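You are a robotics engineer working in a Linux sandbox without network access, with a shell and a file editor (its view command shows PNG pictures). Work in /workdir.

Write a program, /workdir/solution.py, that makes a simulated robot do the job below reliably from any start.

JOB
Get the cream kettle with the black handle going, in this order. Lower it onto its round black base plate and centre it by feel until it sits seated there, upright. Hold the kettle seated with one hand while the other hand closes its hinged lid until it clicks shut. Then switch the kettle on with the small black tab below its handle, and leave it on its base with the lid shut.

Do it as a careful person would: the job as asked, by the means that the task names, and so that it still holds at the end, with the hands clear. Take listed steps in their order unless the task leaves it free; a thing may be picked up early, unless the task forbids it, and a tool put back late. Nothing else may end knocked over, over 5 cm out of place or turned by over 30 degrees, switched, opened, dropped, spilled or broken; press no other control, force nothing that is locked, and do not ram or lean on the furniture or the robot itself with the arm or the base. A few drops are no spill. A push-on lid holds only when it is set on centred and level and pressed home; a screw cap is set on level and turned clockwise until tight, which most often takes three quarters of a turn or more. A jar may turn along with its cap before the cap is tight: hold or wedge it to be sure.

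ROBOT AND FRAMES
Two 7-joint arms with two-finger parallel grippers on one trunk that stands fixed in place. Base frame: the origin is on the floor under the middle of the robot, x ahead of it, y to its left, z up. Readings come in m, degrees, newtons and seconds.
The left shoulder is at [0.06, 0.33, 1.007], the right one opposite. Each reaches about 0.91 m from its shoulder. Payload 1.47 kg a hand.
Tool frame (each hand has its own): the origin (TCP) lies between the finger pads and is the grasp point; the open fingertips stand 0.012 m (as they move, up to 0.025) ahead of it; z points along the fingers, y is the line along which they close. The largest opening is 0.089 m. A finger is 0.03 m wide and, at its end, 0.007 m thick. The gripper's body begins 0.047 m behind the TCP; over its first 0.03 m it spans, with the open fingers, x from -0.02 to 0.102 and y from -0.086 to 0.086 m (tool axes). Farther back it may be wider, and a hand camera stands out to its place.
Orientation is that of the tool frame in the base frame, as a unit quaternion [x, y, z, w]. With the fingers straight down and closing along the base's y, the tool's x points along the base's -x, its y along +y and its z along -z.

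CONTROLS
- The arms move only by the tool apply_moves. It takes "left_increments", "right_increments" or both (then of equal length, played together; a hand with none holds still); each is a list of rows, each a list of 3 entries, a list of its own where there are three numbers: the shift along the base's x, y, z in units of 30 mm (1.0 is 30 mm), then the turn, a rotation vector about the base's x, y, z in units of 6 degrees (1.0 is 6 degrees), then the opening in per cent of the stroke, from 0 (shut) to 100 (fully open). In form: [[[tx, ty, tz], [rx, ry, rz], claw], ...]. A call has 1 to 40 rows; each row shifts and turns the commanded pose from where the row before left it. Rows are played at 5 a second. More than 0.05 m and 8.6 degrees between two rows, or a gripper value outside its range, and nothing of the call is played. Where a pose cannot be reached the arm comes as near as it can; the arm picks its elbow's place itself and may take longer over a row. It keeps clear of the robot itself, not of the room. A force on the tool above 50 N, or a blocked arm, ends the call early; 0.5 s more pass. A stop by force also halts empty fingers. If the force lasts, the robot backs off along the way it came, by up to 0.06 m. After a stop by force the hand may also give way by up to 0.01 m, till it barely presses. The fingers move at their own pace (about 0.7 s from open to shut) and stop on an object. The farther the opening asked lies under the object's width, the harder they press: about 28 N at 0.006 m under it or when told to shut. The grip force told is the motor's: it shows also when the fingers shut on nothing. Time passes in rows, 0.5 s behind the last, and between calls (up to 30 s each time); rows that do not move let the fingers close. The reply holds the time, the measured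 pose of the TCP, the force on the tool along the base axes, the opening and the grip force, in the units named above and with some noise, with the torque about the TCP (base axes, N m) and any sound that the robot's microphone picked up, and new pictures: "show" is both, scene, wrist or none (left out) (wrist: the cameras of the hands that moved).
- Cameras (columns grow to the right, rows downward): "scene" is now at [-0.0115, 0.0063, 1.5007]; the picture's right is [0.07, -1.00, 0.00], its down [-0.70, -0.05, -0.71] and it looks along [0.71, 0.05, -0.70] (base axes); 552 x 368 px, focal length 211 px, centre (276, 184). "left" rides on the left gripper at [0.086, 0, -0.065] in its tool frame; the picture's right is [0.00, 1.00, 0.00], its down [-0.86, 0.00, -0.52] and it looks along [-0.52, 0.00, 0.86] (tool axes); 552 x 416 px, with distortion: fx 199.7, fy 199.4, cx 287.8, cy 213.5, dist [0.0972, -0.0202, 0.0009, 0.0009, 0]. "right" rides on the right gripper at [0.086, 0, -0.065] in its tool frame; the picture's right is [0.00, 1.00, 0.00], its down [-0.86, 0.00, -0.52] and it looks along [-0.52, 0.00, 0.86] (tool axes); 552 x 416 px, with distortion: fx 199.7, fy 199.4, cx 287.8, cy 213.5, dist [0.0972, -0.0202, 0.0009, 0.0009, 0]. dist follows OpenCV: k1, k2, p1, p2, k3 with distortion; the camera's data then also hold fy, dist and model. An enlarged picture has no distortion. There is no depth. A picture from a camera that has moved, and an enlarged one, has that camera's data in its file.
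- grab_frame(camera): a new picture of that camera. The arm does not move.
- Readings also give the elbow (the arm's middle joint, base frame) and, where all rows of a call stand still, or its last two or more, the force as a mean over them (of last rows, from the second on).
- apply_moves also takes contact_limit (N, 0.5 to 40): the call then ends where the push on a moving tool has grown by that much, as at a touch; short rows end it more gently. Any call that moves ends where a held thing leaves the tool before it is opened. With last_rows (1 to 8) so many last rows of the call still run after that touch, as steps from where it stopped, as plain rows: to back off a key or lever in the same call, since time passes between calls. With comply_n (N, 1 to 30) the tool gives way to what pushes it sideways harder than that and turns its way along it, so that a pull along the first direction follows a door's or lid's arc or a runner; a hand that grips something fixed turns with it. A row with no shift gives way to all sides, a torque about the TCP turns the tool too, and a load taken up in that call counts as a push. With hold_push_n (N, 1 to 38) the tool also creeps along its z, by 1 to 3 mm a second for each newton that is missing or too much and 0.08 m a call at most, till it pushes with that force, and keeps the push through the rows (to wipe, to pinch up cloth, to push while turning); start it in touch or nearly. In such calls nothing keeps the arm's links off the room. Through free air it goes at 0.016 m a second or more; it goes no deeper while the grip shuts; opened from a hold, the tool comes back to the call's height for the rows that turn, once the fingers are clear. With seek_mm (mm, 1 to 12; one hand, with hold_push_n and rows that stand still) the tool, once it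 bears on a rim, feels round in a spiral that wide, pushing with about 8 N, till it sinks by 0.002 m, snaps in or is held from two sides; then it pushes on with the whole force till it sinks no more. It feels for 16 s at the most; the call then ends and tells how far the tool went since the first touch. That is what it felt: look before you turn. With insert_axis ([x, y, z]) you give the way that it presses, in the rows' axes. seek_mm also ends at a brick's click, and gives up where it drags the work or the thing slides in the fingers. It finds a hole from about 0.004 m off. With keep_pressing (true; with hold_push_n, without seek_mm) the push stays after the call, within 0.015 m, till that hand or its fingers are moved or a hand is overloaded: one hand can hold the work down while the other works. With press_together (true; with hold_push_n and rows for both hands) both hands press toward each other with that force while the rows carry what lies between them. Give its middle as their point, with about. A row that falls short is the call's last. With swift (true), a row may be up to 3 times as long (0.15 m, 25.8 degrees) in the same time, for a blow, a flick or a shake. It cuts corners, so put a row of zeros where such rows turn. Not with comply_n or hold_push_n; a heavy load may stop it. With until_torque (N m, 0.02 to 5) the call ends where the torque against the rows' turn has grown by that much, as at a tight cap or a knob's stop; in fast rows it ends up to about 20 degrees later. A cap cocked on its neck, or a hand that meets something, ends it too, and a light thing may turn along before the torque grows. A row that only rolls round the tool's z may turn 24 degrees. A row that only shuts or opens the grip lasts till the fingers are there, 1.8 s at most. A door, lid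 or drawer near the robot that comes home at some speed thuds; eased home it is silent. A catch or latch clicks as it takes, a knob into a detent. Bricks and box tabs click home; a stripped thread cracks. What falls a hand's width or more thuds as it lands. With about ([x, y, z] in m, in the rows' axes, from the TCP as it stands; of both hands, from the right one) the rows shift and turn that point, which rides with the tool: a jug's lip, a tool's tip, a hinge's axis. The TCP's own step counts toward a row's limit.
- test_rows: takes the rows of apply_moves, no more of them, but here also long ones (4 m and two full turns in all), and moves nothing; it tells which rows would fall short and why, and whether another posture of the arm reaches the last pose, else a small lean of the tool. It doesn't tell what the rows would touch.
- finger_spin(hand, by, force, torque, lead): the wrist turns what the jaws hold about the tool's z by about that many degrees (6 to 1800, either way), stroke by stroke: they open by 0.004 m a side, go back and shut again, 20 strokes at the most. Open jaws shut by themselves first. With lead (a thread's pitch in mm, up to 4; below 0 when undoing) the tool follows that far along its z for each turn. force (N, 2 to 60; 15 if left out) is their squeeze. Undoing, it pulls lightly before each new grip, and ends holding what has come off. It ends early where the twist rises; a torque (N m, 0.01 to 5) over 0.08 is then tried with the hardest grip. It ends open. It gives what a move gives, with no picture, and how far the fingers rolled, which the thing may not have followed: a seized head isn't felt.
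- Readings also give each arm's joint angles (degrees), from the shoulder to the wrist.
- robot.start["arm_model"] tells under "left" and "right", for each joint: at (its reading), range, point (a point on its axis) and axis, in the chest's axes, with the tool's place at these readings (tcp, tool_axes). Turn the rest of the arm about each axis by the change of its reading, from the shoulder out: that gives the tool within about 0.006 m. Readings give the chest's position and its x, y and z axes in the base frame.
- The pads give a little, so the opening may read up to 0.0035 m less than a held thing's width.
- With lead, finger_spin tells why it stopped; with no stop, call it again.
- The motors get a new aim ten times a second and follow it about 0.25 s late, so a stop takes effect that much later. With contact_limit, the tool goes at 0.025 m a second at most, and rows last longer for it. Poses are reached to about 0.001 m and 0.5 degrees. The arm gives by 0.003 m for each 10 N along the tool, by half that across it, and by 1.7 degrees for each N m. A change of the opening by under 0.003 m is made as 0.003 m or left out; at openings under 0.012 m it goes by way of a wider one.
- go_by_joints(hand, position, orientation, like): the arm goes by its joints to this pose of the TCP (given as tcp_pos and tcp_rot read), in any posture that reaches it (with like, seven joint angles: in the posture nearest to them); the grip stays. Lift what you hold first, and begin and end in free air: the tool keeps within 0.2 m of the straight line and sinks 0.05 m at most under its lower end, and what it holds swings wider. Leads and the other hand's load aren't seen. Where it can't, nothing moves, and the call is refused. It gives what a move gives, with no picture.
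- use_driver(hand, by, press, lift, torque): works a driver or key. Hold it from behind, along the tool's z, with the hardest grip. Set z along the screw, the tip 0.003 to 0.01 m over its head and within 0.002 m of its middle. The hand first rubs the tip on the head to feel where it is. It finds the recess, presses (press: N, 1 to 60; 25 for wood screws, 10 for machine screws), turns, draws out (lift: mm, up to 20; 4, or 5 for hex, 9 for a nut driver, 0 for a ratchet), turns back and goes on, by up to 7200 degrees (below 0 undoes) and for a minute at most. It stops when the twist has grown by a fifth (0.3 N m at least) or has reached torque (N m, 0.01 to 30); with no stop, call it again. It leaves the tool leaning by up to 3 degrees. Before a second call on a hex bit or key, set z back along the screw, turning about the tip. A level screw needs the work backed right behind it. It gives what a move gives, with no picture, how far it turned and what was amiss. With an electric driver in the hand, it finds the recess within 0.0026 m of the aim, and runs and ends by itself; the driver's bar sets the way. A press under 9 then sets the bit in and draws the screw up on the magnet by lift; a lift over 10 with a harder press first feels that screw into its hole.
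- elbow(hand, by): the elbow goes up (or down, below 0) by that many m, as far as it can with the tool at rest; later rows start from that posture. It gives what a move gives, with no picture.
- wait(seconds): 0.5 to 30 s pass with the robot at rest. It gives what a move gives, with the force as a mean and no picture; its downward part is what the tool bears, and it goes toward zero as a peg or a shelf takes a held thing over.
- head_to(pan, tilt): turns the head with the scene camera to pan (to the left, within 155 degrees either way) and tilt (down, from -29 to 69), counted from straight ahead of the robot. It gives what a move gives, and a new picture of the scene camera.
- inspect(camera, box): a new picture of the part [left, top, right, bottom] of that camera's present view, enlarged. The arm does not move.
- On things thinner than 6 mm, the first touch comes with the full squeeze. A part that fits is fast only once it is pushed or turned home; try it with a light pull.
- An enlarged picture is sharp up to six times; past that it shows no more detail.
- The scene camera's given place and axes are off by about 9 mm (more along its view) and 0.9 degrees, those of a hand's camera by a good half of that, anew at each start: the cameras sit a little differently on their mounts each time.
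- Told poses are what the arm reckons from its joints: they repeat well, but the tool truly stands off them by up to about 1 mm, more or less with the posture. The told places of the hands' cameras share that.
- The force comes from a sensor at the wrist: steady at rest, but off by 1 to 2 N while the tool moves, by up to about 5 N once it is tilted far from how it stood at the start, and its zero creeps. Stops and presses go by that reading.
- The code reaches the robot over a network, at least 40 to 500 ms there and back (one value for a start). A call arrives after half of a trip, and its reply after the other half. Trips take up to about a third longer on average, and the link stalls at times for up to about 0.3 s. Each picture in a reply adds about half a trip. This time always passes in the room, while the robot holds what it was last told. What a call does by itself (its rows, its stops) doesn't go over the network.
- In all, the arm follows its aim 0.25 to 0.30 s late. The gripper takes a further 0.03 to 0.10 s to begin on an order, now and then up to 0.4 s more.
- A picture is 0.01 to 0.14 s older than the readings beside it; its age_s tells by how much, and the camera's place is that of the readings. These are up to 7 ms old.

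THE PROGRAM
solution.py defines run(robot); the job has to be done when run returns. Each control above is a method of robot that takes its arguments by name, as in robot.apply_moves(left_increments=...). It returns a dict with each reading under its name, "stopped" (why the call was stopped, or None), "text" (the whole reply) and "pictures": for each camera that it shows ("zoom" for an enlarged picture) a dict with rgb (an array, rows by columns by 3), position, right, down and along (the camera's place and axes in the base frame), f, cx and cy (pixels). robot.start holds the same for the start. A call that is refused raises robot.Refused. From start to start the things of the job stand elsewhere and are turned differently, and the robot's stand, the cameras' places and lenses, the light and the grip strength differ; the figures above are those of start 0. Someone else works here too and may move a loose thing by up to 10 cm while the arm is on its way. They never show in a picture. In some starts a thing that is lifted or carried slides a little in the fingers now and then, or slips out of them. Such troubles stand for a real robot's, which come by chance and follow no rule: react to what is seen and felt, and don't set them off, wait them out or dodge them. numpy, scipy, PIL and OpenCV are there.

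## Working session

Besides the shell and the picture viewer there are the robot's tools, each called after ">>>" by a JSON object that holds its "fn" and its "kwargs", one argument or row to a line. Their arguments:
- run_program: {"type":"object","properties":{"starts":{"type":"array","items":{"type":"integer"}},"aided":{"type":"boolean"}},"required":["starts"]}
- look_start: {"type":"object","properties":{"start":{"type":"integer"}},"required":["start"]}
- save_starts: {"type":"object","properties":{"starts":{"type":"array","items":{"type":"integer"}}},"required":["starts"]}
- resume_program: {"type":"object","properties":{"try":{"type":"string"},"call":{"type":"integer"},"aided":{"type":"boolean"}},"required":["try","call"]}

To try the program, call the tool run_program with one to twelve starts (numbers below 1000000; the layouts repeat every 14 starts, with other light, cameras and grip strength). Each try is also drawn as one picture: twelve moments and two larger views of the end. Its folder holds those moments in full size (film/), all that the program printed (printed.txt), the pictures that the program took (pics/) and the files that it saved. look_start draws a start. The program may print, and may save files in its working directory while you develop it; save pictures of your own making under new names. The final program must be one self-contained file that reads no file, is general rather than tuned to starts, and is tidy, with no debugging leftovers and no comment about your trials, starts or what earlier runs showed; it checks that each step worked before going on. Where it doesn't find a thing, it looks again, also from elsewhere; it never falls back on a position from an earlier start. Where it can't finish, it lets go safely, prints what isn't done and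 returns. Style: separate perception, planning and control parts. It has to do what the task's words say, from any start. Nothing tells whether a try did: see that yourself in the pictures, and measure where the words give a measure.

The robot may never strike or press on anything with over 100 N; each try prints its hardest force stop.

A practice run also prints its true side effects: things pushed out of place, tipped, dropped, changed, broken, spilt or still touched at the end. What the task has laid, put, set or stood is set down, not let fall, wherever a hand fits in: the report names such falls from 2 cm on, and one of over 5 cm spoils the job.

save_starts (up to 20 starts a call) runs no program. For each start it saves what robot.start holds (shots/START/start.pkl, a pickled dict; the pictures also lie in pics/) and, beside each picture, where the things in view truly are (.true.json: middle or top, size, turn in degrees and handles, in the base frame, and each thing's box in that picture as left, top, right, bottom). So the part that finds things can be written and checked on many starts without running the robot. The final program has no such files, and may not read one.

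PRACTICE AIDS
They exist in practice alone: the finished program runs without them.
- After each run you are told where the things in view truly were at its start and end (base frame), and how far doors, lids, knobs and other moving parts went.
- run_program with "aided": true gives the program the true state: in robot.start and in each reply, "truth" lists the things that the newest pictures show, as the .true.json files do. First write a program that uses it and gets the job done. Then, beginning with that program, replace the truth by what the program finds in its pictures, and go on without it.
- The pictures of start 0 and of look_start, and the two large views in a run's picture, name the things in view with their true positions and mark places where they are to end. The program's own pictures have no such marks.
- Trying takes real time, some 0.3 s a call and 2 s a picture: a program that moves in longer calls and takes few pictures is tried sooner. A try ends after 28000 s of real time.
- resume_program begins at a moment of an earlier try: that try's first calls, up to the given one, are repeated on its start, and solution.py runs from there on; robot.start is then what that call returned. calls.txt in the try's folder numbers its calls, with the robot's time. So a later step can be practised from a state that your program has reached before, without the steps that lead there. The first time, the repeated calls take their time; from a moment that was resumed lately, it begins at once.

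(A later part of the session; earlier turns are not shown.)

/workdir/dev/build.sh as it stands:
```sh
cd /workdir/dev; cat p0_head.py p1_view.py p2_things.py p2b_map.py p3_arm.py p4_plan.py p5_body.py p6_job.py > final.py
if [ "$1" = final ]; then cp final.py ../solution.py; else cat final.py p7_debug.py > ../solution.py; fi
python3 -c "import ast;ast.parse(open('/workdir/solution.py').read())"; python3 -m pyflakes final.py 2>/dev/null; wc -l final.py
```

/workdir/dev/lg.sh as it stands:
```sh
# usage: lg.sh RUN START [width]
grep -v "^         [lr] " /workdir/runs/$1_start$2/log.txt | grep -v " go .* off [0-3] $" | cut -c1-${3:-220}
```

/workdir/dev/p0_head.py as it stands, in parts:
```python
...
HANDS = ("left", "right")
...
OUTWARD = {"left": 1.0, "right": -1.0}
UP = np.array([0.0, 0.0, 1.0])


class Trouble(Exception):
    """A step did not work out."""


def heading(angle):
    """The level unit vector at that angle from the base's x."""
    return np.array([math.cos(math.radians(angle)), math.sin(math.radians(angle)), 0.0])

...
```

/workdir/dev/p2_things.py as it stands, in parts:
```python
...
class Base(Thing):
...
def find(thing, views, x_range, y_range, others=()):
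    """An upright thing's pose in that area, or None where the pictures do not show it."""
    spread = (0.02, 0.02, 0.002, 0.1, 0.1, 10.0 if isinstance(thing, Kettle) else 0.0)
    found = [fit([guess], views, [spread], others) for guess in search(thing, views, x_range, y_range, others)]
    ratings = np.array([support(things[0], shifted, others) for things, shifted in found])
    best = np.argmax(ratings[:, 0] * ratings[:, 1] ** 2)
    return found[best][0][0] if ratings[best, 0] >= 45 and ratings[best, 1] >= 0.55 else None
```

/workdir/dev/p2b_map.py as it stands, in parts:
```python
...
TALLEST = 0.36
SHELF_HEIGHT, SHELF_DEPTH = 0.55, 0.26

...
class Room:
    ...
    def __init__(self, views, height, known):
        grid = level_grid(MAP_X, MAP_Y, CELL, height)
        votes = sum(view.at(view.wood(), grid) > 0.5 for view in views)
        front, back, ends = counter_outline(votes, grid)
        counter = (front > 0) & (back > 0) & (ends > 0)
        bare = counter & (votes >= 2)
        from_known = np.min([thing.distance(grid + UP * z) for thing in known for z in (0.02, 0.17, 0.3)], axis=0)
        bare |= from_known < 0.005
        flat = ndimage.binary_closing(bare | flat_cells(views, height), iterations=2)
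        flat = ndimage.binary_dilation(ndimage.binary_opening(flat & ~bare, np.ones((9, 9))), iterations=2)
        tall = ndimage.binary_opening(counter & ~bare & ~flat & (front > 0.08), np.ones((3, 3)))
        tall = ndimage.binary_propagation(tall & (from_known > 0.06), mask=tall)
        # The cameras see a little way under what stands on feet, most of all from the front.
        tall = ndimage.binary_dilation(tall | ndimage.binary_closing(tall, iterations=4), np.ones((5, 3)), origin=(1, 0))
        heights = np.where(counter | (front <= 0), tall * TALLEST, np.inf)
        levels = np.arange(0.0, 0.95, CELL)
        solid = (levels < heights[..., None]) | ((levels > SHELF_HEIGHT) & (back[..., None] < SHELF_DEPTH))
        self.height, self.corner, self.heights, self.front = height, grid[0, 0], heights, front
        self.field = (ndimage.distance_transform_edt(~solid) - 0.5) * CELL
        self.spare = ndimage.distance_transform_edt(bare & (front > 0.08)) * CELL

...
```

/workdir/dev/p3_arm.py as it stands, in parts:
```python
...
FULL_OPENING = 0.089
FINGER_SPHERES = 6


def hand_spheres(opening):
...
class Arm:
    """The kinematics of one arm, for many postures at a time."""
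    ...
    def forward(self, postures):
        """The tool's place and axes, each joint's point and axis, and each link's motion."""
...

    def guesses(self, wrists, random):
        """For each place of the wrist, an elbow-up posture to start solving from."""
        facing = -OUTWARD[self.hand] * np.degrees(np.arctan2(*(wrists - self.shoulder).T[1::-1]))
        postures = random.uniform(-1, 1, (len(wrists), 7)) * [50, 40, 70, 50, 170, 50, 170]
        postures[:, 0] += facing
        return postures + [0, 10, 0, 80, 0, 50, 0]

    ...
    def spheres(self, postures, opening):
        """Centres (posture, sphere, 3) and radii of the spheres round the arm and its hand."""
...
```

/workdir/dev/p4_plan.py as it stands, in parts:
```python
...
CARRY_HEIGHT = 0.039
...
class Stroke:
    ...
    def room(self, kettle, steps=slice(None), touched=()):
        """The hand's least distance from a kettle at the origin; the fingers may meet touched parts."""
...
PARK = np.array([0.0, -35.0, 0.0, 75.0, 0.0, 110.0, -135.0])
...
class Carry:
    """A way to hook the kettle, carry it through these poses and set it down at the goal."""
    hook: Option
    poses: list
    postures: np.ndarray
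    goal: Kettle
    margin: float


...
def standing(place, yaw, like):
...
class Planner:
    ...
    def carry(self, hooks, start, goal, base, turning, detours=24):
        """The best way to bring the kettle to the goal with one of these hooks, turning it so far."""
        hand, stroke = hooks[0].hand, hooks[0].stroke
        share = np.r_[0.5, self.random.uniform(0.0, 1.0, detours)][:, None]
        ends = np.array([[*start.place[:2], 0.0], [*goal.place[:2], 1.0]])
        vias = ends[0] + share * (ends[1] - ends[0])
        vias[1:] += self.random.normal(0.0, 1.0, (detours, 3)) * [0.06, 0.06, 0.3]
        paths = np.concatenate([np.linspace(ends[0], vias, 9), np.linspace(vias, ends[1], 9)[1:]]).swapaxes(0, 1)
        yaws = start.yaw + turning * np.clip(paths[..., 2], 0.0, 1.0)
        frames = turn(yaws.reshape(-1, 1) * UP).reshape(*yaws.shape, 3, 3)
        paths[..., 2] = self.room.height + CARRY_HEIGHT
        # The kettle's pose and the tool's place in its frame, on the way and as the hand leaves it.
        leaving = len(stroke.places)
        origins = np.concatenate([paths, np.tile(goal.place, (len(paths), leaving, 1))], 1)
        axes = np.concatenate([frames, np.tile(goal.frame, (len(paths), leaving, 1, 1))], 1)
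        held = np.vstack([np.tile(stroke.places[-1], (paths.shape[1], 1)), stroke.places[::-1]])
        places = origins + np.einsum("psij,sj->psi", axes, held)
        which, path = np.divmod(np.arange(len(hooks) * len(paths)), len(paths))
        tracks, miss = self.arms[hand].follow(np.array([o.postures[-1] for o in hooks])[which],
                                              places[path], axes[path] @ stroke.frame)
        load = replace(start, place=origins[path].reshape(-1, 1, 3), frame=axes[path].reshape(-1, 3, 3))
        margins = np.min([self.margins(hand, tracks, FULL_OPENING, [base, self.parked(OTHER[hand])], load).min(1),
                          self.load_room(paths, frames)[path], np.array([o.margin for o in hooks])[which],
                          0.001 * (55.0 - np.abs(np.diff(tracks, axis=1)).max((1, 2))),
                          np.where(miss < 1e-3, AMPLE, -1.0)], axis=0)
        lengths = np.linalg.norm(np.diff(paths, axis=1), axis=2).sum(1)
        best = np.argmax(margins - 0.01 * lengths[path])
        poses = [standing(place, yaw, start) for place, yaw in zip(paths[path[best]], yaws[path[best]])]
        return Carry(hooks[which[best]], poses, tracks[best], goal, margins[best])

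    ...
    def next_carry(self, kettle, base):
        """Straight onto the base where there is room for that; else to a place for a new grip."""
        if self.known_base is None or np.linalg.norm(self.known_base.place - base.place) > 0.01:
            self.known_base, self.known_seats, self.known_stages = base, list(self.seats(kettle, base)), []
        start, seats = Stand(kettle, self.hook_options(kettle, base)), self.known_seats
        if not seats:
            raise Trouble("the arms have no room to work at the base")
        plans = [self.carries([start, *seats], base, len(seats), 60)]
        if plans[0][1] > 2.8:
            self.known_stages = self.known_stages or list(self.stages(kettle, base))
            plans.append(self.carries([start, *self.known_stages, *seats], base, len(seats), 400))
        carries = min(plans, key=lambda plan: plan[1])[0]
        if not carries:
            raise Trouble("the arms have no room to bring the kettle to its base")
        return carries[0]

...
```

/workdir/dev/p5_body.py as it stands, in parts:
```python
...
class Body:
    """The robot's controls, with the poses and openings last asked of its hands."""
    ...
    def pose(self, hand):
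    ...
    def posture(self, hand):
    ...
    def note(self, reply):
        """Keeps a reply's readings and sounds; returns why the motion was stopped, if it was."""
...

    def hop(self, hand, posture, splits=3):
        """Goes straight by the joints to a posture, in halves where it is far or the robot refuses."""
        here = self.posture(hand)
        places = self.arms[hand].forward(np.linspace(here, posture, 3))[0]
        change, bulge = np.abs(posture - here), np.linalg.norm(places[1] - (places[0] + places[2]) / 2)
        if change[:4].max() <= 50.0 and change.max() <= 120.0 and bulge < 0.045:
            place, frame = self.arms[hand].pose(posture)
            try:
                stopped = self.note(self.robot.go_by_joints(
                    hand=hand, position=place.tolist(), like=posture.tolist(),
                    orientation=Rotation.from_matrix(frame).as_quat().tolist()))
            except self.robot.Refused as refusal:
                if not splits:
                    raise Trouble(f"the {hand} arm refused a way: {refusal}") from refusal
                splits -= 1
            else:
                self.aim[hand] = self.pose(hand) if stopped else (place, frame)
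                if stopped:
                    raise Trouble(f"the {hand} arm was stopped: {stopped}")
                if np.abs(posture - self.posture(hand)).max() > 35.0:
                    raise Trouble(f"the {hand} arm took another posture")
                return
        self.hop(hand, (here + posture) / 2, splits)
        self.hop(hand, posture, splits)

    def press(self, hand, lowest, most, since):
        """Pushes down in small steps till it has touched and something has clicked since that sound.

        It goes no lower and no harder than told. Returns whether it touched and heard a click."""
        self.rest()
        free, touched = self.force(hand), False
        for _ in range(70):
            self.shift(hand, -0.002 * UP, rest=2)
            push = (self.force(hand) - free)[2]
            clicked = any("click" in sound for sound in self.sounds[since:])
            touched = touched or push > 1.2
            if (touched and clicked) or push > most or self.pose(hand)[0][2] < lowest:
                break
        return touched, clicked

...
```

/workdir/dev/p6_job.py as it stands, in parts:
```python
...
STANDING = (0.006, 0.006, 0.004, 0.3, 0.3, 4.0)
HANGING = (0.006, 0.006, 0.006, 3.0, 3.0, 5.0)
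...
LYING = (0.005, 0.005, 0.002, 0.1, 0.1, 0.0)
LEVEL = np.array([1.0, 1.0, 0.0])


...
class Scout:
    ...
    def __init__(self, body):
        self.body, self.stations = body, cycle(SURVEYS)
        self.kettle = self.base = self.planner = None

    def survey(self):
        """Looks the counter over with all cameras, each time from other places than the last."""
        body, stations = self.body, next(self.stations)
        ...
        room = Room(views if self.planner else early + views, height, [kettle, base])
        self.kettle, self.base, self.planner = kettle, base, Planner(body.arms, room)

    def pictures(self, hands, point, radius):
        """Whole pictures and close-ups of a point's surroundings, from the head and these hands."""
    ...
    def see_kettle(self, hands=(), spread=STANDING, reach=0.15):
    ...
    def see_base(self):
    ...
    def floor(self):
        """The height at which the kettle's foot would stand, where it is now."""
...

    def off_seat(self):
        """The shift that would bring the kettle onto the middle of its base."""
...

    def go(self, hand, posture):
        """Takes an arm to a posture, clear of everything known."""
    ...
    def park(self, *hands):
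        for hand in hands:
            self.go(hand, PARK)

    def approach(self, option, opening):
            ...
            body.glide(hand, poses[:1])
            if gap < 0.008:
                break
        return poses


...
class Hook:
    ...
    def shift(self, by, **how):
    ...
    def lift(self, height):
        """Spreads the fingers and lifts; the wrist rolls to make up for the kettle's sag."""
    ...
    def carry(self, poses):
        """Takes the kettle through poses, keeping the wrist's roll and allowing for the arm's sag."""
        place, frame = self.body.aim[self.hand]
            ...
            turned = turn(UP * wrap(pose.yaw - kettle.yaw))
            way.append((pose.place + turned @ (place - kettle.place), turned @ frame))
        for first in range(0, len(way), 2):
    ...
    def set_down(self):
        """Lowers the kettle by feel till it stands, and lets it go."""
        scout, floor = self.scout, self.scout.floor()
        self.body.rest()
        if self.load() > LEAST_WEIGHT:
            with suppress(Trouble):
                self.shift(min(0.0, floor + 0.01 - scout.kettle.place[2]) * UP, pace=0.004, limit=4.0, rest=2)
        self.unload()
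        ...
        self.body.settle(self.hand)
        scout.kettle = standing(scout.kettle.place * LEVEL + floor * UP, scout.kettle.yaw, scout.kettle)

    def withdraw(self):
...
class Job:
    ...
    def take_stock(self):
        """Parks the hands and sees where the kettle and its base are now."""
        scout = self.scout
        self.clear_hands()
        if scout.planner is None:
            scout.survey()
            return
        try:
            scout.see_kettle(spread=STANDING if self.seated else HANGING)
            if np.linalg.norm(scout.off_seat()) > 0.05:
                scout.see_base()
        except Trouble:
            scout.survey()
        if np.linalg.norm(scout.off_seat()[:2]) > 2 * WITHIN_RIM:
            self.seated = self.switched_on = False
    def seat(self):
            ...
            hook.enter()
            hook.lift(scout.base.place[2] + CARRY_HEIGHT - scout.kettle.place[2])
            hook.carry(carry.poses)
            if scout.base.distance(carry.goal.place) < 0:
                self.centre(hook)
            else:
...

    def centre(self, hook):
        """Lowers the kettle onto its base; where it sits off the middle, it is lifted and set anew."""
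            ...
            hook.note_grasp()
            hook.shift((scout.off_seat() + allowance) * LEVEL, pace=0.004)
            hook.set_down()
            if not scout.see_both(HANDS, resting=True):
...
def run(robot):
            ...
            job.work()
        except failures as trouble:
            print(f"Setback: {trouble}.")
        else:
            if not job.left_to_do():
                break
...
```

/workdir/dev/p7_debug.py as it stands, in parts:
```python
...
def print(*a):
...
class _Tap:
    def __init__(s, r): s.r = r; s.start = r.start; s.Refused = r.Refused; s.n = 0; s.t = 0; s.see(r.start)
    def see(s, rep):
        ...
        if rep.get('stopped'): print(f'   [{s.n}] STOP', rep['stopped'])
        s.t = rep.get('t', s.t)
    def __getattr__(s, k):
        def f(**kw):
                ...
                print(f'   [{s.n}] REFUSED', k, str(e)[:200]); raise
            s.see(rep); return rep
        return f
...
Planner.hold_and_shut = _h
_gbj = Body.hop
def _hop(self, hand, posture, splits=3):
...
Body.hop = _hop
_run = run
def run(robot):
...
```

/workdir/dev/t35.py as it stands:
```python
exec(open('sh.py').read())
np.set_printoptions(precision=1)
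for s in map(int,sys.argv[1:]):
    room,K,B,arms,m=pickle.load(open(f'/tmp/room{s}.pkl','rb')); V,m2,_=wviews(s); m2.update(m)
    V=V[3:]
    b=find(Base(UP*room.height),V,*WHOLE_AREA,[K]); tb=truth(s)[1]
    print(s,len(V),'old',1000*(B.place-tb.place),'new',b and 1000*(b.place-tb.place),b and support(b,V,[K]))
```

View /workdir/runs/019_start27/film.png

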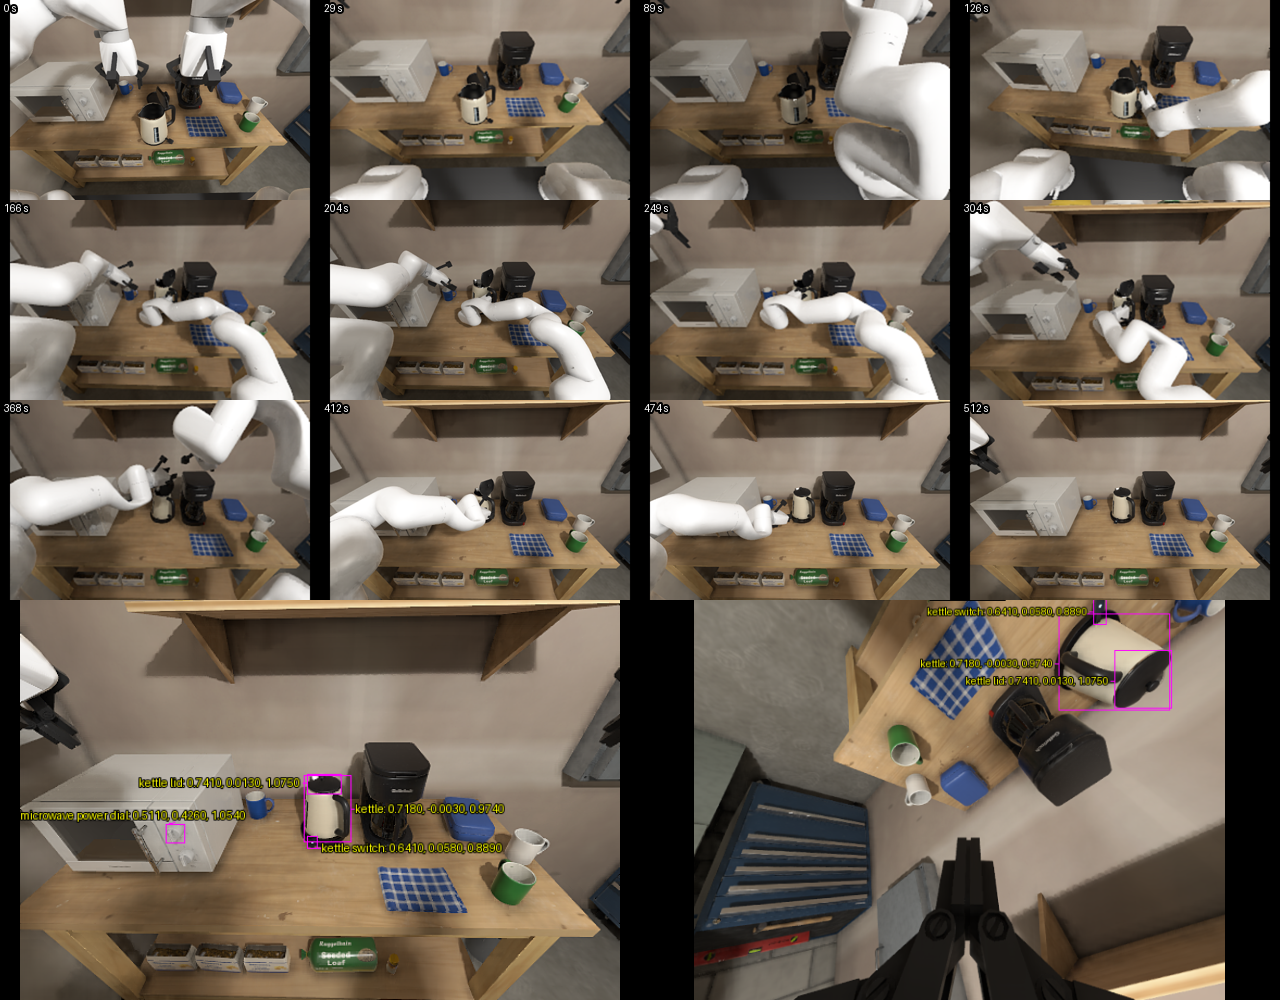

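```bash
cd /workdir/dev; python - <<'E'
def sub(f,*pairs):
    s=open(f).read()
    for a,b in zip(pairs[::2],pairs[1::2]):
        assert s.count(a)==1,(f,a,s.count(a))
        s=s.replace(a,b)
    open(f,'w').write(s)
open('ed.py','w').write('''def sub(f,*pairs):
    s=open(f).read()
    for a,b in zip(pairs[::2],pairs[1::2]):
        assert s.count(a)==1,(f,a,s.count(a))
        s=s.replace(a,b)
    open(f,'w').write(s)
''')
sub('p0_head.py','''    """A step did not work out."""
''','''    """A step did not work out."""


class NoRoom(Trouble):
    """The room, as it was last seen, leaves no way to do a step."""
''','''UP = np.array([0.0, 0.0, 1.0])
''','''UP = np.array([0.0, 0.0, 1.0])
LEVEL = np.array([1.0, 1.0, 0.0])
''')
sub('p2_things.py','''spread = (0.02, 0.02, 0.002, 0.1, 0.1, 10.0 if isinstance(thing, Kettle) else 0.0)''',
'''spread = (0.02, 0.02, 0.002, 0.1, 0.1, 10.0) if isinstance(thing, Kettle) else (0.02, 0.02, 0.0, 0.0, 0.0, 0.0)''')
sub('p2b_map.py','SHELF_HEIGHT, SHELF_DEPTH = 0.55, 0.26','SHELF_HEIGHTS, SHELF_DEPTHS = (0.55, 0.65), (0.26, 0.38)',
'''        solid = (levels < heights[..., None]) | ((levels > SHELF_HEIGHT) & (back[..., None] < SHELF_DEPTH))
''','''        shelf = back[..., None] < np.interp(levels, SHELF_HEIGHTS, SHELF_DEPTHS, left=0.0)
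        solid = (levels < heights[..., None]) | (shelf & (levels > SHELF_HEIGHTS[0]))
''')
sub('p3_arm.py','''FINGER_SPHERES = 6
''','''FINGER_SPHERES = 6
LONGEST_STEP = np.array([20.0, 20.0, 20.0, 20.0, 35.0, 30.0, 70.0])
''','''    def guesses(self''','''    def steps(self, start, goal):
        """Postures on the straight way by the joints, so close together that the robot keeps to it.

        Where its wrist would sink far more than its tool, the robot would choose another posture."""
        shares = np.linspace(0.0, 1.0, 61)
        way = start + shares[:, None] * (goal - start)
        tcp, _, points, _, _ = self.forward(way)
        sinks = np.maximum(0.0, -np.diff(np.column_stack([tcp[:, 2], points[:, [3, 5], 2]]), axis=0))
        efforts = np.column_stack([np.abs(np.diff(way, axis=0)) / LONGEST_STEP, (sinks - sinks[:, :1]) / 0.04])
        effort = np.r_[0.0, np.cumsum(efforts.max(1))]
        shares = np.interp(np.linspace(0.0, effort[-1], math.ceil(effort[-1]) + 1), effort, shares)
        return start + shares[1:, None] * (goal - start)

    def guesses(self''')
s=open('p5_body.py').read()
a=s.index('    def hop('); b=s.index('    def press(')
s=s[:a]+'''    def hop(self, hand, posture):
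        """Goes straight by the joints to a posture."""
        arm = self.arms[hand]
        for step in arm.steps(self.posture(hand), posture):
            place, frame = arm.pose(step)
            try:
                stopped = self.note(self.robot.go_by_joints(
                    hand=hand, position=place.tolist(), like=step.tolist(),
                    orientation=Rotation.from_matrix(frame).as_quat().tolist()))
            except self.robot.Refused as refusal:
                raise Trouble(f"the {hand} arm refused a way") from refusal
            self.aim[hand] = self.pose(hand) if stopped else (place, frame)
            if stopped:
                raise Trouble(f"the {hand} arm was {stopped.split(';')[0]}")
            planned, taken = arm.spheres([step, self.posture(hand)], 0.0)[0]
            if np.linalg.norm(taken - planned, axis=1).max() > 0.05:
                raise Trouble(f"the {hand} arm took another posture")

'''+s[b:]
open('p5_body.py','w').write(s)
sub('p4_plan.py','raise Trouble("the arms have no room to work at the base")','raise NoRoom("the arms have no room to work at the base")',
'raise Trouble("the arms have no room to bring','raise NoRoom("the arms have no room to bring',
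'''    poses: list
    postures: np.ndarray
''','''    poses: list
''','poses, tracks[best], goal,','poses, goal,')
sub('p6_job.py','LEVEL = np.array([1.0, 1.0, 0.0])\n','',
'''        self.kettle = self.base = self.planner = None
''','''        self.kettle = self.base = self.planner = None
        self.outdated = True
''',
'''Planner(body.arms, room)
''','''Planner(body.arms, room)
        self.outdated = False
''',
'''    def off_seat(self):''','''    def ground_kettle(self):
        """Takes the kettle to stand upright on what is under it."""
        self.kettle = standing(self.kettle.place * LEVEL + self.floor() * UP, self.kettle.yaw, self.kettle)

    def correct_level(self):
        """Corrects the counter's height by the foot of a kettle that stands on it, seen from close by."""
        rise = self.kettle.place[2] - self.planner.room.height
        if abs(rise) < 0.01:
            self.planner.room.height += rise
            self.base = Base(self.base.place * LEVEL + self.planner.room.height * UP)

    def off_seat(self):''',
'''        for hand in hands:
            self.go(hand, PARK)
''','''        """Parks the arms; where the first has no free way, the second goes first."""
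        with suppress(Trouble):
            self.go(hands[0], PARK)
        for hand in hands[::-1]:
            self.go(hand, PARK)
''',
'''            if gap < 0.008:
                break
        return poses''','''            if gap < 0.008:
                break
        self.correct_level()
        return poses''',
'''        """Takes the kettle through poses, keeping the wrist's roll and allowing for the arm's sag."""''',
'''        """Takes the kettle through poses, at the height and with the wrist's roll that it has."""''',
'''            way.append((pose.place + turned @ (place - kettle.place), turned @ frame))''',
'''            way.append((pose.place * LEVEL + turned @ (place - kettle.place * LEVEL), turned @ frame))''',
'''        scout.kettle = standing(scout.kettle.place * LEVEL + floor * UP, scout.kettle.yaw, scout.kettle)
''','''        scout.ground_kettle()
''',
'''        scout, floor = self.scout, self.scout.floor()
''','''        scout = self.scout
''','min(0.0, floor + 0.01','min(0.0, scout.floor() + 0.01',
'''        if scout.planner is None:
            scout.survey()
            return
        try:
            scout.see_kettle(spread=STANDING if self.seated else HANGING)
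            if np.linalg.norm(scout.off_seat()) > 0.05:
                scout.see_base()
        except Trouble:
            scout.survey()
''','''        try:
            if not scout.outdated:
                scout.ground_kettle()
                scout.see_kettle(spread=STANDING if self.seated else HANGING)
                if np.linalg.norm(scout.off_seat()) > 0.05:
                    scout.see_base()
        except Trouble:
            scout.outdated = True
        if scout.outdated:
            scout.survey()
''',
'''hook.lift(scout.base.place[2] + CARRY_HEIGHT - scout.kettle.place[2])''','''hook.lift(scout.base.place[2] + CARRY_HEIGHT - scout.floor())''',
'self.centre(hook)','self.centre(hook, carry.goal.yaw)',
'def centre(self, hook):','def centre(self, hook, yaw):',
'''            hook.shift((scout.off_seat() + allowance) * LEVEL, pace=0.004)
''','''            hook.carry([standing(scout.base.place + allowance, yaw, scout.kettle)])
''',
'''        except failures as trouble:
            print(f"Setback: {trouble}.")
''','''        except failures as trouble:
            print(f"Setback: {trouble}.")
            job.scout.outdated |= isinstance(trouble, NoRoom)
''')
s=open('p7_debug.py').read()
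a=s.index('_gbj = Body.hop'); b=s.index('_run = run')
s=s[:a]+s[b:]
s=s.replace('''            s.see(rep); return rep''','''            if k == 'go_by_joints':
                got = np.array(rep[kw['hand'] + '_joint angles']); arm = s.arms[kw['hand']]
                c = arm.spheres([got, kw['like']], 0.0)[0]; d = np.linalg.norm(c[0]-c[1], axis=1).max()
                if d > 0.012: print(f'   [{s.n}] HOP {1000*d:.0f} mm', kw['hand'], s.last[kw['hand'] + '_joint angles'], '->', np.round(kw['like']), 'got', got.round())
            s.see(rep); return rep''').replace('s.t = 0; s.see(r.start)','s.t = 0; s.see(r.start); s.arms = {h: Arm(r.start, h) for h in HANDS}').replace("        s.t = rep.get('t', s.t)","        s.t = rep.get('t', s.t)\n        if 'left_joint angles' in rep: s.last = rep")
open('p7_debug.py','w').write(s)
E
bash build.sh; export OMP_NUM_THREADS=1 OPENBLAS_NUM_THREADS=1; (python3 t35.py 0 1 2 3 4 5 6 > a.txt 2>&1 &  python3 t35.py 7 8 9 10 11 12 13 > b.txt 2>&1; wait); cat a.txt b.txt; python t15.py 0 1 2 3 4 5 6 7 8 9 10 11 12 13; bash all12.sh | grep -v seats | cut -c1-150
```

```text
1757 final.py
0 7 old [ 1.4  1.6 -2.5] new [-5.3  1.1 -0.4] (np.int64(227), np.float64(0.5230414746543779))
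1 7 old [ 1.8  0.9 -5.2] new [-2.9  7.3 -2.2] (np.int64(320), np.float64(0.6971677559912854))
2 7 old [1.9 0.8 0.3] new [-3.1 -2.1  1.4] (np.int64(288), np.float64(0.6457399103139013))
3 7 old [0.6 1.1 1.1] new [-3.6 -1.6  2.3] (np.int64(367), np.float64(0.8030634573304157))
4 7 old [ 2.1  1.3 -3.7] new [-1.5 -1.4 -2.6] (np.int64(344), np.float64(0.85785536159601))
5 7 old [ 3.4  0.8 -0.5] new [-3.4  0.9  0.9] (np.int64(333), np.float64(0.738359201773836))
6 7 old [ 4.   2.6 -6.3] new [-2.2  2.5 -4.4] (np.int64(312), np.float64(0.8103896103896104))
7 7 old [ 3.1  2.1 -2.8] new [-3.3  0.  -1. ] (np.int64(349), np.float64(0.8491484184914841))
8 7 old [ 2.7  1.6 -3.2] new [-2.7  2.7 -1.7] (np.int64(351), np.float64(0.7731277533039648))
9 7 old [ 5.9  0.3 -3.3] new [ 0.2 -0.5 -1.9] (np.int64(272), np.float64(0.579957356076759))
10 7 old [2.8 1.2 0.3] new [-1.9 -1.   2.5] (np.int64(359), np.float64(0.8067415730337079))
11 7 old [ 3.3 -0.3 -0.4] new [-2.8 -0.1  0.8] (np.int64(383), np.float64(0.7864476386036962))
12 7 old [ 3.   0.6 -4.4] new [-2.4 -0.  -3.4] (np.int64(327), np.float64(0.6646341463414634))
13 7 old [4.5 0.6 1.3] new [-0.6  0.6  2.5] (np.int64(373), np.float64(0.7869198312236287))
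0 hooks {'l1': 25, 'r1': 25}
   carry right 25 172 -> 180 [0.54 0.   0.86] [ 21.   6.   5. 143. 120.  73. 116.] 3 4.8
   carry left 22 180 -> -136 [0.87 0.09 0.87] [ 56.  17. -56. 139.  99. 101. 123.] 3 5.0
1 hooks {'r0': 25}
   carry right 11 -43 -> 40 [ 0.42 -0.3   0.86] [-15.   6.  -1. 145. 115.  77. -63.] 4 34.0
   carry right 25 40 -> 60 [ 0.42 -0.3   0.86] [ 51.  13.   6. 135. -76. 100.  59.] 4 40.2
   carry left 25 60 -> 120 [ 0.63 -0.21  0.86] [  33.   20.   36.  129. -141.   70. -121.] 4 40.7
   carry right 17 120 -> 104 [ 0.62 -0.51  0.87] [-28.  -9.  41. 158. 161.  64. 105.] 3 41.0
2 hooks {'l0': 25, 'r0': 25}
   carry left 22 -87 -> -80 [0.68 0.27 0.88] [  41.   23.   32.  125. -109.   90.   53.] 4 4.3
3 hooks {'l1': 25}
   carry left 25 6 -> -40 [0.45 0.   0.86] [  7.  20.   1. 124. 102.  81. -55.] 3 8.0
   carry left 22 -40 -> -56 [0.67 0.26 0.88] [ 63.  62.  15.  55. -86. 123.  32.] 4 9.8
4 hooks {'l0': 25, 'r0': 25}
   carry left 22 -84 -> -80 [0.59 0.26 0.87] [  12.   33.   64.  132. -116.  107.   50.] 4 8.6
5 hooks {'l1': 18, 'r0': 25}
   carry right 25 -29 -> -40 [0.57 0.15 0.86] [ -0.  -2.   1. 153. 116.  77. -64.] 3 8.6
   carry left 22 -40 -> -104 [0.79 0.05 0.88] [ 37.  46.  22.  86. -94. 110.  41.] 3 8.9
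6 hooks {'l1': 25, 'r1': 25}
   carry left 22 96 -> 152 [0.73 0.07 0.87] [   4.  -19.   43.  166. -121.   64. -106.] 3 4.3
7 hooks {'l0': 22, 'l1': 25, 'r1': 25}
   carry left 19 176 -> -144 [0.69 0.2  0.87] [ 12.  20. -47. 131.  64. 121. 113.] 3 4.8
8 hooks {'l1': 20, 'r1': 25}
   carry left 20 108 -> 152 [0.69 0.   0.87] [  21.  -23.   46.  168.  -90.   72. -117.] 3 4.9
9 hooks {'l0': 22, 'r0': 4}
   carry left 22 -59 -> -80 [0.54 0.21 0.86] [ 71.  32.   6. 105. -79. 104.  50.] 4 5.9
   carry right 22 -80 -> -120 [0.76 0.07 0.87] [  28.   23.   36.  126. -129.   78. -125.] 4 6.2
10 hooks {'l0': 25, 'l1': 23, 'r0': 25}
   carry right 22 -59 -> -104 [0.65 0.15 0.88] [  18.  -21.   42.  165. -147.   57.  -94.] 4 4.5
11 hooks {'r1': 17}
   carry right 17 81 -> 120 [0.57 0.   0.86] [ 73.  47.   6.  81. -96.  89.  38.] 3 6.2
   carry left 25 120 -> 180 [0.48 0.12 0.86] [  60.   19.    6.  126.  -87.   94. -125.] 3 6.6
   carry left 22 180 -> -136 [0.8  0.04 0.88] [-39.   4.  20. 146.  73.  98. 119.] 4 7.0
12 hooks {'l0': 25, 'r0': 25}
   carry right 22 -80 -> -120 [0.75 0.08 0.87] [  16.   20.   61.  140. -120.   92. -125.] 4 2.4
13 hooks {'l0': 25, 'r0': 22}
   carry right 21 -65 -> -136 [0.75 0.02 0.88] [  24.  -20.   26.  168. -153.   58.  -96.] 3 3.7
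```

```bash
cd /workdir/dev; python - <<'E'
from ed import sub
sub('p2_things.py','''spread = (0.02, 0.02, 0.002, 0.1, 0.1, 10.0) if isinstance(thing, Kettle) else (0.02, 0.02, 0.0, 0.0, 0.0, 0.0)''','''spread = (0.02, 0.02, 0.002, 0.1, 0.1, 10.0 if isinstance(thing, Kettle) else 0.0)''')
sub('p6_job.py','''        self.kettle, self.base, self.planner = kettle, base, Planner(body.arms, room)
        self.outdated = False
''','''        self.kettle, self.base = kettle, Base(base.place * LEVEL + height * UP)
        self.planner, self.outdated = Planner(body.arms, room), False
''')
E
bash build.sh
```

```text
1757 final.py
```

>>> {"fn": "run_program", "kwargs": {
  "starts": [17,24,25,27,31,38],
  "aided": true
}}

```text
start 17: the program ran to its end; ended at 497 s after 253 calls; force stops 0; side effects: none; picture: runs/022_start17/film.png
truly, at the start (base frame, m): kettle middle [0.484, -0.044, 0.958], turned 6.0 degrees; kettle base top [0.666, 0.26, 0.877], turned 102.0 degrees; kettle lid middle [0.506, -0.041, 1.116], turned to 82.0 degrees (shut 0.0, open 82.0); kettle switch middle [0.519, -0.137, 0.882], turned to 0.0 degrees (shut 0.0, open 14.0); microwave power dial middle [0.511, 0.426, 1.054], turned to 180.0 degrees (shut 0.0, open 180.0)
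truly, at the end (base frame, m): kettle middle [0.69, 0.227, 0.974], turned -52.0 degrees; kettle lid middle [0.673, 0.25, 1.075], turned to -0.0 degrees (shut 0.0, open 82.0); kettle switch middle [0.629, 0.15, 0.889], turned to 14.0 degrees (shut 0.0, open 14.0); microwave power dial middle [0.511, 0.426, 1.054], turned to 180.0 degrees (shut 0.0, open 180.0)
truly, parts that move: kettle lid turns from 0 (shut) to 82 (open) degrees: 82 at the start, -0 to 82 on the way, -0 at the end; kettle switch turns from 0 (shut) to 14 (open) degrees: 0 at the start, 0 to 14 on the way, 14 at the end; microwave power dial turns from 0 (shut) to 180 (open) degrees: 180 at the start, 180 to 180 on the way, 180 at the end; coffee machine lid turns from 0 (shut) to 100 (open) degrees: -0 at the start, -0 to -0 on the way, -0 at the end; microwave timer dial turns from 0 (shut) to 300 (open) degrees: 0 at the start, 0 to 0 on the way, 0 at the end; coffee machine switch turns from -7 (shut) to 7 (open) degrees: -7 at the start, -7 to -7 on the way, -7 at the end; microwave door turns from 0 (shut) to 100 (open) degrees: 0 at the start, 0 to 0 on the way, 0 at the end
The kettle is on its base, shut and switched on.

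start 24: the program ran to its end; ended at 308 s after 197 calls; force stops 0; side effects: none; picture: runs/022_start24/film.png
truly, at the start (base frame, m): kettle middle [0.397, 0.073, 0.958], turned -59.0 degrees; kettle base top [0.648, 0.144, 0.877], turned -14.0 degrees; kettle lid middle [0.409, 0.054, 1.116], turned to 82.0 degrees (shut 0.0, open 82.0); kettle switch middle [0.326, 0.003, 0.882], turned to 0.0 degrees (shut 0.0, open 14.0); microwave power dial middle [0.461, 0.476, 1.054], turned to 180.0 degrees (shut 0.0, open 180.0); coffee machine lid middle [0.708, -0.17, 1.166], turned to -0.0 degrees (shut 0.0, open 100.0); tea towel middle [0.428, -0.221, 0.863], its own corners [[0.352, -0.331, 0.861], [0.359, -0.332, 0.863], [0.358, -0.324, 0.864], [0.355, -0.322, 0.866]], 27% lying open; microwave timer dial middle [0.461, 0.476, 0.957], turned to 0.0 degrees (shut 0.0, open 300.0)
truly, at the end (base frame, m): kettle middle [0.64, 0.114, 0.974], turned -103.0 degrees; kettle lid middle [0.647, 0.142, 1.075], turned to -0.0 degrees (shut 0.0, open 82.0); kettle switch middle [0.542, 0.113, 0.889], turned to 14.0 degrees (shut 0.0, open 14.0); microwave power dial middle [0.461, 0.476, 1.054], turned to 180.0 degrees (shut 0.0, open 180.0)
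truly, parts that move: kettle lid turns from 0 (shut) to 82 (open) degrees: 82 at the start, -0 to 82 on the way, -0 at the end; kettle switch turns from 0 (shut) to 14 (open) degrees: 0 at the start, 0 to 14 on the way, 14 at the end; microwave power dial turns from 0 (shut) to 180 (open) degrees: 180 at the start, 180 to 180 on the way, 180 at the end; coffee machine lid turns from 0 (shut) to 100 (open) degrees: -0 at the start, -0 to -0 on the way, -0 at the end; microwave timer dial turns from 0 (shut) to 300 (open) degrees: 0 at the start, 0 to 0 on the way, 0 at the end; coffee machine switch turns from -7 (shut) to 7 (open) degrees: -7 at the start, -7 to -7 on the way, -7 at the end; microwave door turns from 0 (shut) to 100 (open) degrees: 0 at the start, 0 to 0 on the way, 0 at the end
The kettle is on its base, shut and switched on.

start 25: the program ran to its end; ended at 561 s after 277 calls; force stops 1, the hardest at 66 N; side effects: none; picture: runs/022_start25/film.png
truly, at the start (base frame, m): kettle middle [0.496, 0.174, 0.958], turned 81.0 degrees; kettle base top [0.799, 0.039, 0.877], turned -177.0 degrees; kettle lid middle [0.499, 0.196, 1.116], turned to 82.0 degrees (shut 0.0, open 82.0); microwave power dial middle [0.511, 0.376, 1.054], turned to 180.0 degrees (shut 0.0, open 180.0)
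truly, at the end (base frame, m): kettle middle [0.492, 0.176, 0.958], turned 74.0 degrees; kettle base top [0.799, 0.039, 0.877], turned -177.0 degrees; kettle lid middle [0.498, 0.197, 1.116], turned to 81.8 degrees (shut 0.0, open 82.0); kettle switch middle [0.592, 0.173, 0.882], turned to 0.0 degrees (shut 0.0, open 14.0); microwave power dial middle [0.511, 0.376, 1.054], turned to 180.0 degrees (shut 0.0, open 180.0)
truly, parts that move: kettle lid turns from 0 (shut) to 82 (open) degrees: 82 at the start, 81.8 to 82 on the way, 81.8 at the end; microwave power dial turns from 0 (shut) to 180 (open) degrees: 180 at the start, 180 to 180 on the way, 180 at the end; coffee machine lid turns from 0 (shut) to 100 (open) degrees: -0 at the start, -0 to -0 on the way, -0 at the end; kettle switch turns from 0 (shut) to 14 (open) degrees: 0 at the start, 0 to 0 on the way, 0 at the end; microwave timer dial turns from 0 (shut) to 300 (open) degrees: 0 at the start, 0 to 0 on the way, 0 at the end; microwave door turns from 0 (shut) to 100 (open) degrees: 0 at the start, 0 to 0 on the way, 0 at the end
Setback: the right arm was stopped (right hand): the force on the tool passed its limit at 66 N (the readings are from after the stop).
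Setback: the arms have no room to bring the kettle to its base.
Setback: the arms have no room to bring the kettle to its base.
Setback: the arms have no room to bring the kettle to its base.
Setback: the arms have no room to bring the kettle to its base.
Setback: the arms have no room to bring the kettle to its base.
Setback: the arms have no room to bring the kettle to its base.
Setback: the arms have no room to bring the kettle to its base.
Not done: seat the kettle on its base, shut the lid, switch the kettle on.

start 27: the program ran to its end; ended at 300 s after 189 calls; force stops 0; side effects: none; picture: runs/022_start27/film.png
truly, at the start (base frame, m): kettle middle [0.442, 0.014, 0.958], turned -65.0 degrees; kettle base top [0.743, 0.02, 0.877], turned 60.0 degrees; kettle lid middle [0.452, -0.005, 1.116], turned to 82.0 degrees (shut 0.0, open 82.0); kettle switch middle [0.365, -0.048, 0.882], turned to 0.0 degrees (shut 0.0, open 14.0); microwave power dial middle [0.511, 0.426, 1.054], turned to 180.0 degrees (shut 0.0, open 180.0); microwave timer dial middle [0.511, 0.426, 0.957], turned to 0.0 degrees (shut 0.0, open 300.0)
truly, at the end (base frame, m): kettle middle [0.719, -0.002, 0.974], turned -134.0 degrees; kettle lid middle [0.739, 0.018, 1.075], turned to -0.0 degrees (shut 0.0, open 82.0); kettle switch middle [0.634, 0.048, 0.889], turned to 14.0 degrees (shut 0.0, open 14.0); microwave power dial middle [0.511, 0.426, 1.054], turned to 180.0 degrees (shut 0.0, open 180.0)
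truly, parts that move: kettle lid turns from 0 (shut) to 82 (open) degrees: 82 at the start, -0 to 82 on the way, -0 at the end; kettle switch turns from 0 (shut) to 14 (open) degrees: 0 at the start, 0 to 14 on the way, 14 at the end; microwave power dial turns from 0 (shut) to 180 (open) degrees: 180 at the start, 180 to 180 on the way, 180 at the end; microwave timer dial turns from 0 (shut) to 300 (open) degrees: 0 at the start, 0 to 0 on the way, 0 at the end; coffee machine lid turns from 0 (shut) to 100 (open) degrees: -0 at the start, -0 to -0 on the way, -0 at the end; coffee machine switch turns from -7 (shut) to 7 (open) degrees: -7 at the start, -7 to -7 on the way, -7 at the end; lunch box lid turns from 0 (shut) to 105 (open) degrees: -0 at the start, -0 to -0 on the way, -0 at the end
The kettle is on its base, shut and switched on.

start 31: the program ran to its end; ended at 469 s after 248 calls; force stops 0; side effects: none; picture: runs/022_start31/film.png
truly, at the start (base frame, m): kettle middle [0.484, -0.044, 0.958], turned 6.0 degrees; kettle base top [0.666, 0.26, 0.877], turned 102.0 degrees; kettle lid middle [0.506, -0.041, 1.116], turned to 82.0 degrees (shut 0.0, open 82.0); kettle switch middle [0.519, -0.137, 0.882], turned to 0.0 degrees (shut 0.0, open 14.0); coffee machine lid middle [0.758, -0.22, 1.166], turned to -0.0 degrees (shut 0.0, open 100.0); tea towel middle [0.478, -0.271, 0.863], its own corners [[0.402, -0.381, 0.861], [0.409, -0.382, 0.863], [0.408, -0.374, 0.864], [0.405, -0.372, 0.866]], 27% lying open; microwave power dial middle [0.511, 0.426, 1.054], turned to 180.0 degrees (shut 0.0, open 180.0); coffee jug middle [0.691, -0.22, 0.966], turned 180.0 degrees
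truly, at the end (base frame, m): kettle middle [0.69, 0.225, 0.974], turned -54.0 degrees; kettle lid middle [0.674, 0.248, 1.075], turned to -0.0 degrees (shut 0.0, open 82.0); kettle switch middle [0.627, 0.15, 0.889], turned to 14.0 degrees (shut 0.0, open 14.0); microwave power dial middle [0.511, 0.426, 1.054], turned to 180.0 degrees (shut 0.0, open 180.0)
truly, parts that move: kettle lid turns from 0 (shut) to 82 (open) degrees: 82 at the start, -0 to 82 on the way, -0 at the end; kettle switch turns from 0 (shut) to 14 (open) degrees: 0 at the start, 0 to 14 on the way, 14 at the end; coffee machine lid turns from 0 (shut) to 100 (open) degrees: -0 at the start, -0 to -0 on the way, -0 at the end; microwave power dial turns from 0 (shut) to 180 (open) degrees: 180 at the start, 180 to 180 on the way, 180 at the end; microwave timer dial turns from 0 (shut) to 300 (open) degrees: 0 at the start, 0 to 0 on the way, 0 at the end; coffee machine switch turns from -7 (shut) to 7 (open) degrees: -7 at the start, -7 to -7 on the way, -7 at the end; microwave door turns from 0 (shut) to 100 (open) degrees: 0 at the start, 0 to 0 on the way, 0 at the end
The kettle is on its base, shut and switched on.

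start 38: the program ran to its end; ended at 334 s after 189 calls; force stops 0; side effects: none; picture: runs/022_start38/film.png
truly, at the start (base frame, m): kettle middle [0.397, 0.073, 0.958], turned -59.0 degrees; kettle base top [0.648, 0.144, 0.877], turned -14.0 degrees; kettle lid middle [0.409, 0.054, 1.116], turned to 82.0 degrees (shut 0.0, open 82.0); kettle switch middle [0.326, 0.003, 0.882], turned to 0.0 degrees (shut 0.0, open 14.0); coffee machine lid middle [0.708, -0.17, 1.166], turned to -0.0 degrees (shut 0.0, open 100.0)
truly, at the end (base frame, m): kettle middle [0.64, 0.114, 0.974], turned -102.0 degrees; kettle lid middle [0.647, 0.141, 1.075], turned to -0.0 degrees (shut 0.0, open 82.0); kettle switch middle [0.542, 0.111, 0.889], turned to 14.0 degrees (shut 0.0, open 14.0); microwave power dial middle [0.461, 0.476, 1.054], turned to 180.0 degrees (shut 0.0, open 180.0)
truly, parts that move: kettle lid turns from 0 (shut) to 82 (open) degrees: 82 at the start, -0 to 82 on the way, -0 at the end; kettle switch turns from 0 (shut) to 14 (open) degrees: 0 at the start, 0 to 14 on the way, 14 at the end; coffee machine lid turns from 0 (shut) to 100 (open) degrees: -0 at the start, -0 to -0 on the way, -0 at the end; microwave power dial turns from 0 (shut) to 180 (open) degrees: 180 at the start, 180 to 180 on the way, 180 at the end; microwave timer dial turns from 0 (shut) to 300 (open) degrees: 0 at the start, 0 to 0 on the way, 0 at the end; coffee machine switch turns from -7 (shut) to 7 (open) degrees: -7 at the start, -7 to -7 on the way, -7 at the end; microwave door turns from 0 (shut) to 100 (open) degrees: 0 at the start, 0 to 0 on the way, 0 at the end
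The kettle is on its base, shut and switched on.
```

```bash
cd /workdir/dev; bash lg.sh 022 25 250 | head -20; for s in 17 24 27 31 38; do grep -c HOP ../runs/022_start$s/log.txt; done; grep -h HOP ../runs/022_start*/log.txt | cut -c1-200; sed -n 55,75p ../runs/022_start25/calls.txt | cut -c1-250
```

```text
[43 t70] survey  K [493.3 143.5 854. ] yaw 81.0 tilt 0.0 B [804.2  39.  854.4] | errK [ 2.2  0.7 -6. ] 0.0 tilt 0 errB [ 5.2 -0.  -5.6] true off [-307.9  103.9    0. ] lid 82.0 sw 0.0 sup B461/0.95 B204/0.41 B111/0.22 B106/0.21 (17s)
[43 t70] next_carry right m 15 -> [540.   30.  854.4] 120 (7s)
   [52] HOP 134 mm right [68.7, 32.2, 9.8, 83.8, -86.4, 101.4, 23.1] -> [ 74.  48.   4.  80. -95.  89.  38.] got [ 70.  36.   8.  81. -90.  97.  27.]
   [52] STOP stopped (right hand): the force on the tool passed its limit at 66 N (the readings are from after the stop); the commanded pose is now the measured one
[52 t106] go TROUBLE the right arm was stopped (right hand): the force on the tool passed its limit at 66 N (the readings are from after the stop)
Setback: the right arm was stopped (right hand): the force on the tool passed its limit at 66 N (the readings are from after the stop).
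[59 t116] see_kettle  K [485.8 145.9 856.9] yaw 74.0 tilt 0.7 B [804.2  39.  854.4] | errK [ 2.5  0.2 -3.1] 0.0 tilt 0 errB [ 5.2 -0.  -5.6] true off [-315.7  106.7    0. ] lid 81.8 sw 0.0 sup K113/0.86 
[61 t118] see_base  K [485.8 145.9 856.9] yaw 74.0 tilt 0.7 B [804.   38.9 854.9] | errK [ 2.5  0.2 -3.1] 0.0 tilt 0 errB [ 5.  -0.1 -5.1] true off [-315.7  106.7    0. ] lid 81.8 sw 0.0 sup B67/0.93 
[61 t118] next_carry TROUBLE the arms have no room to bring the kettle to its base
Setback: the arms have no room to bring the kettle to its base.
[96 t174] survey  K [486.  146.  852.9] yaw 74.1 tilt 0.0 B [804.3  38.8 853.8] | errK [ 2.6  0.3 -7.1] 0.1 tilt 0 errB [ 5.3 -0.2 -6.2] true off [-315.7  106.7    0. ] lid 81.8 sw 0.0 sup B467/0.93 B232/0.46 B112/0.22 B67/0.14 (16s)
[96 t174] next_carry TROUBLE the arms have no room to bring the kettle to its base
Setback: the arms have no room to bring the kettle to its base.
[133 t252] survey  K [486.1 146.5 853.1] yaw 73.8 tilt 0.0 B [804.5  39.3 853.4] | errK [ 2.8  0.8 -6.9] -0.2 tilt 0 errB [ 5.5  0.3 -6.6] true off [-315.7  106.7    0. ] lid 81.8 sw 0.0 sup B417/0.92 B220/0.45 B115/0.23 B107/0.21 (16s)
[133 t252] next_carry TROUBLE the arms have no room to bring the kettle to its base
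Setback: the arms have no room to bring the kettle to its base.
[168 t328] survey  K [485.8 146.1 852.7] yaw 74.0 tilt 0.0 B [804.3  38.9 853.7] | errK [ 2.5  0.3 -7.3] 0.0 tilt 0 errB [ 5.3 -0.1 -6.3] true off [-315.7  106.7    0. ] lid 81.8 sw 0.0 sup B472/0.94 B238/0.47 B111/0.22 B73/0.15 (15s)
[168 t328] next_carry TROUBLE the arms have no room to bring the kettle to its base
Setback: the arms have no room to bring the kettle to its base.
[205 t408] survey  K [486.3 146.5 853.1] yaw 73.9 tilt 0.0 B [804.8  39.1 853.4] | errK [ 3.   0.8 -6.9] -0.1 tilt 0 errB [ 5.8  0.1 -6.6] true off [-315.7  106.7    0. ] lid 81.8 sw 0.0 sup B413/0.92 B220/0.45 B104/0.21 B107/0.21 (15s)
2
0
1
0
0
   [165] HOP 14 mm left [-98.3, -54.7, 109.9, 82.6, -46.0, 58.7, 104.1] -> [-101.  -65.  118.   84.  -44.   60.  116.] got [-99. -67. 114.  84. -40.  57. 114.]
   [212] HOP 13 mm left [-78.3, -29.9, 61.6, 80.0, -7.3, 83.9, -56.7] -> [ -72.  -23.   45.   81.    6.   90. -110.] got [ -66.  -21.   43.   81.    3.   90. -107.]
   [52] HOP 134 mm right [68.7, 32.2, 9.8, 83.8, -86.4, 101.4, 23.1] -> [ 74.  48.   4.  80. -95.  89.  38.] got [ 70.  36.   8.  81. -90.  97.  27.]
   [128] HOP 13 mm right [-28.0, 32.7, 88.1, 78.1, -63.5, 79.8, 18.8] -> [-37.  44. 109.  87. -85.  78.  58.] got [-38.  41. 107.  86. -82.  76.  57.]
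55 111.2 s go_by_joints
56 112.9 s go_by_joints
57 114.5 s go_by_joints
58 116.0 s head_to
59 116.3 s inspect
60 117.9 s head_to
61 118.3 s inspect
62 120.0 s head_to
63 122.1 s go_by_joints
64 123.8 s go_by_joints
65 125.5 s go_by_joints
66 126.7 s wait
67 126.9 s grab_frame
68 129.2 s go_by_joints
69 131.4 s go_by_joints
70 133.6 s go_by_joints
71 134.8 s wait
72 135.1 s grab_frame
73 137.4 s go_by_joints
74 139.6 s go_by_joints
75 140.8 s wait
```

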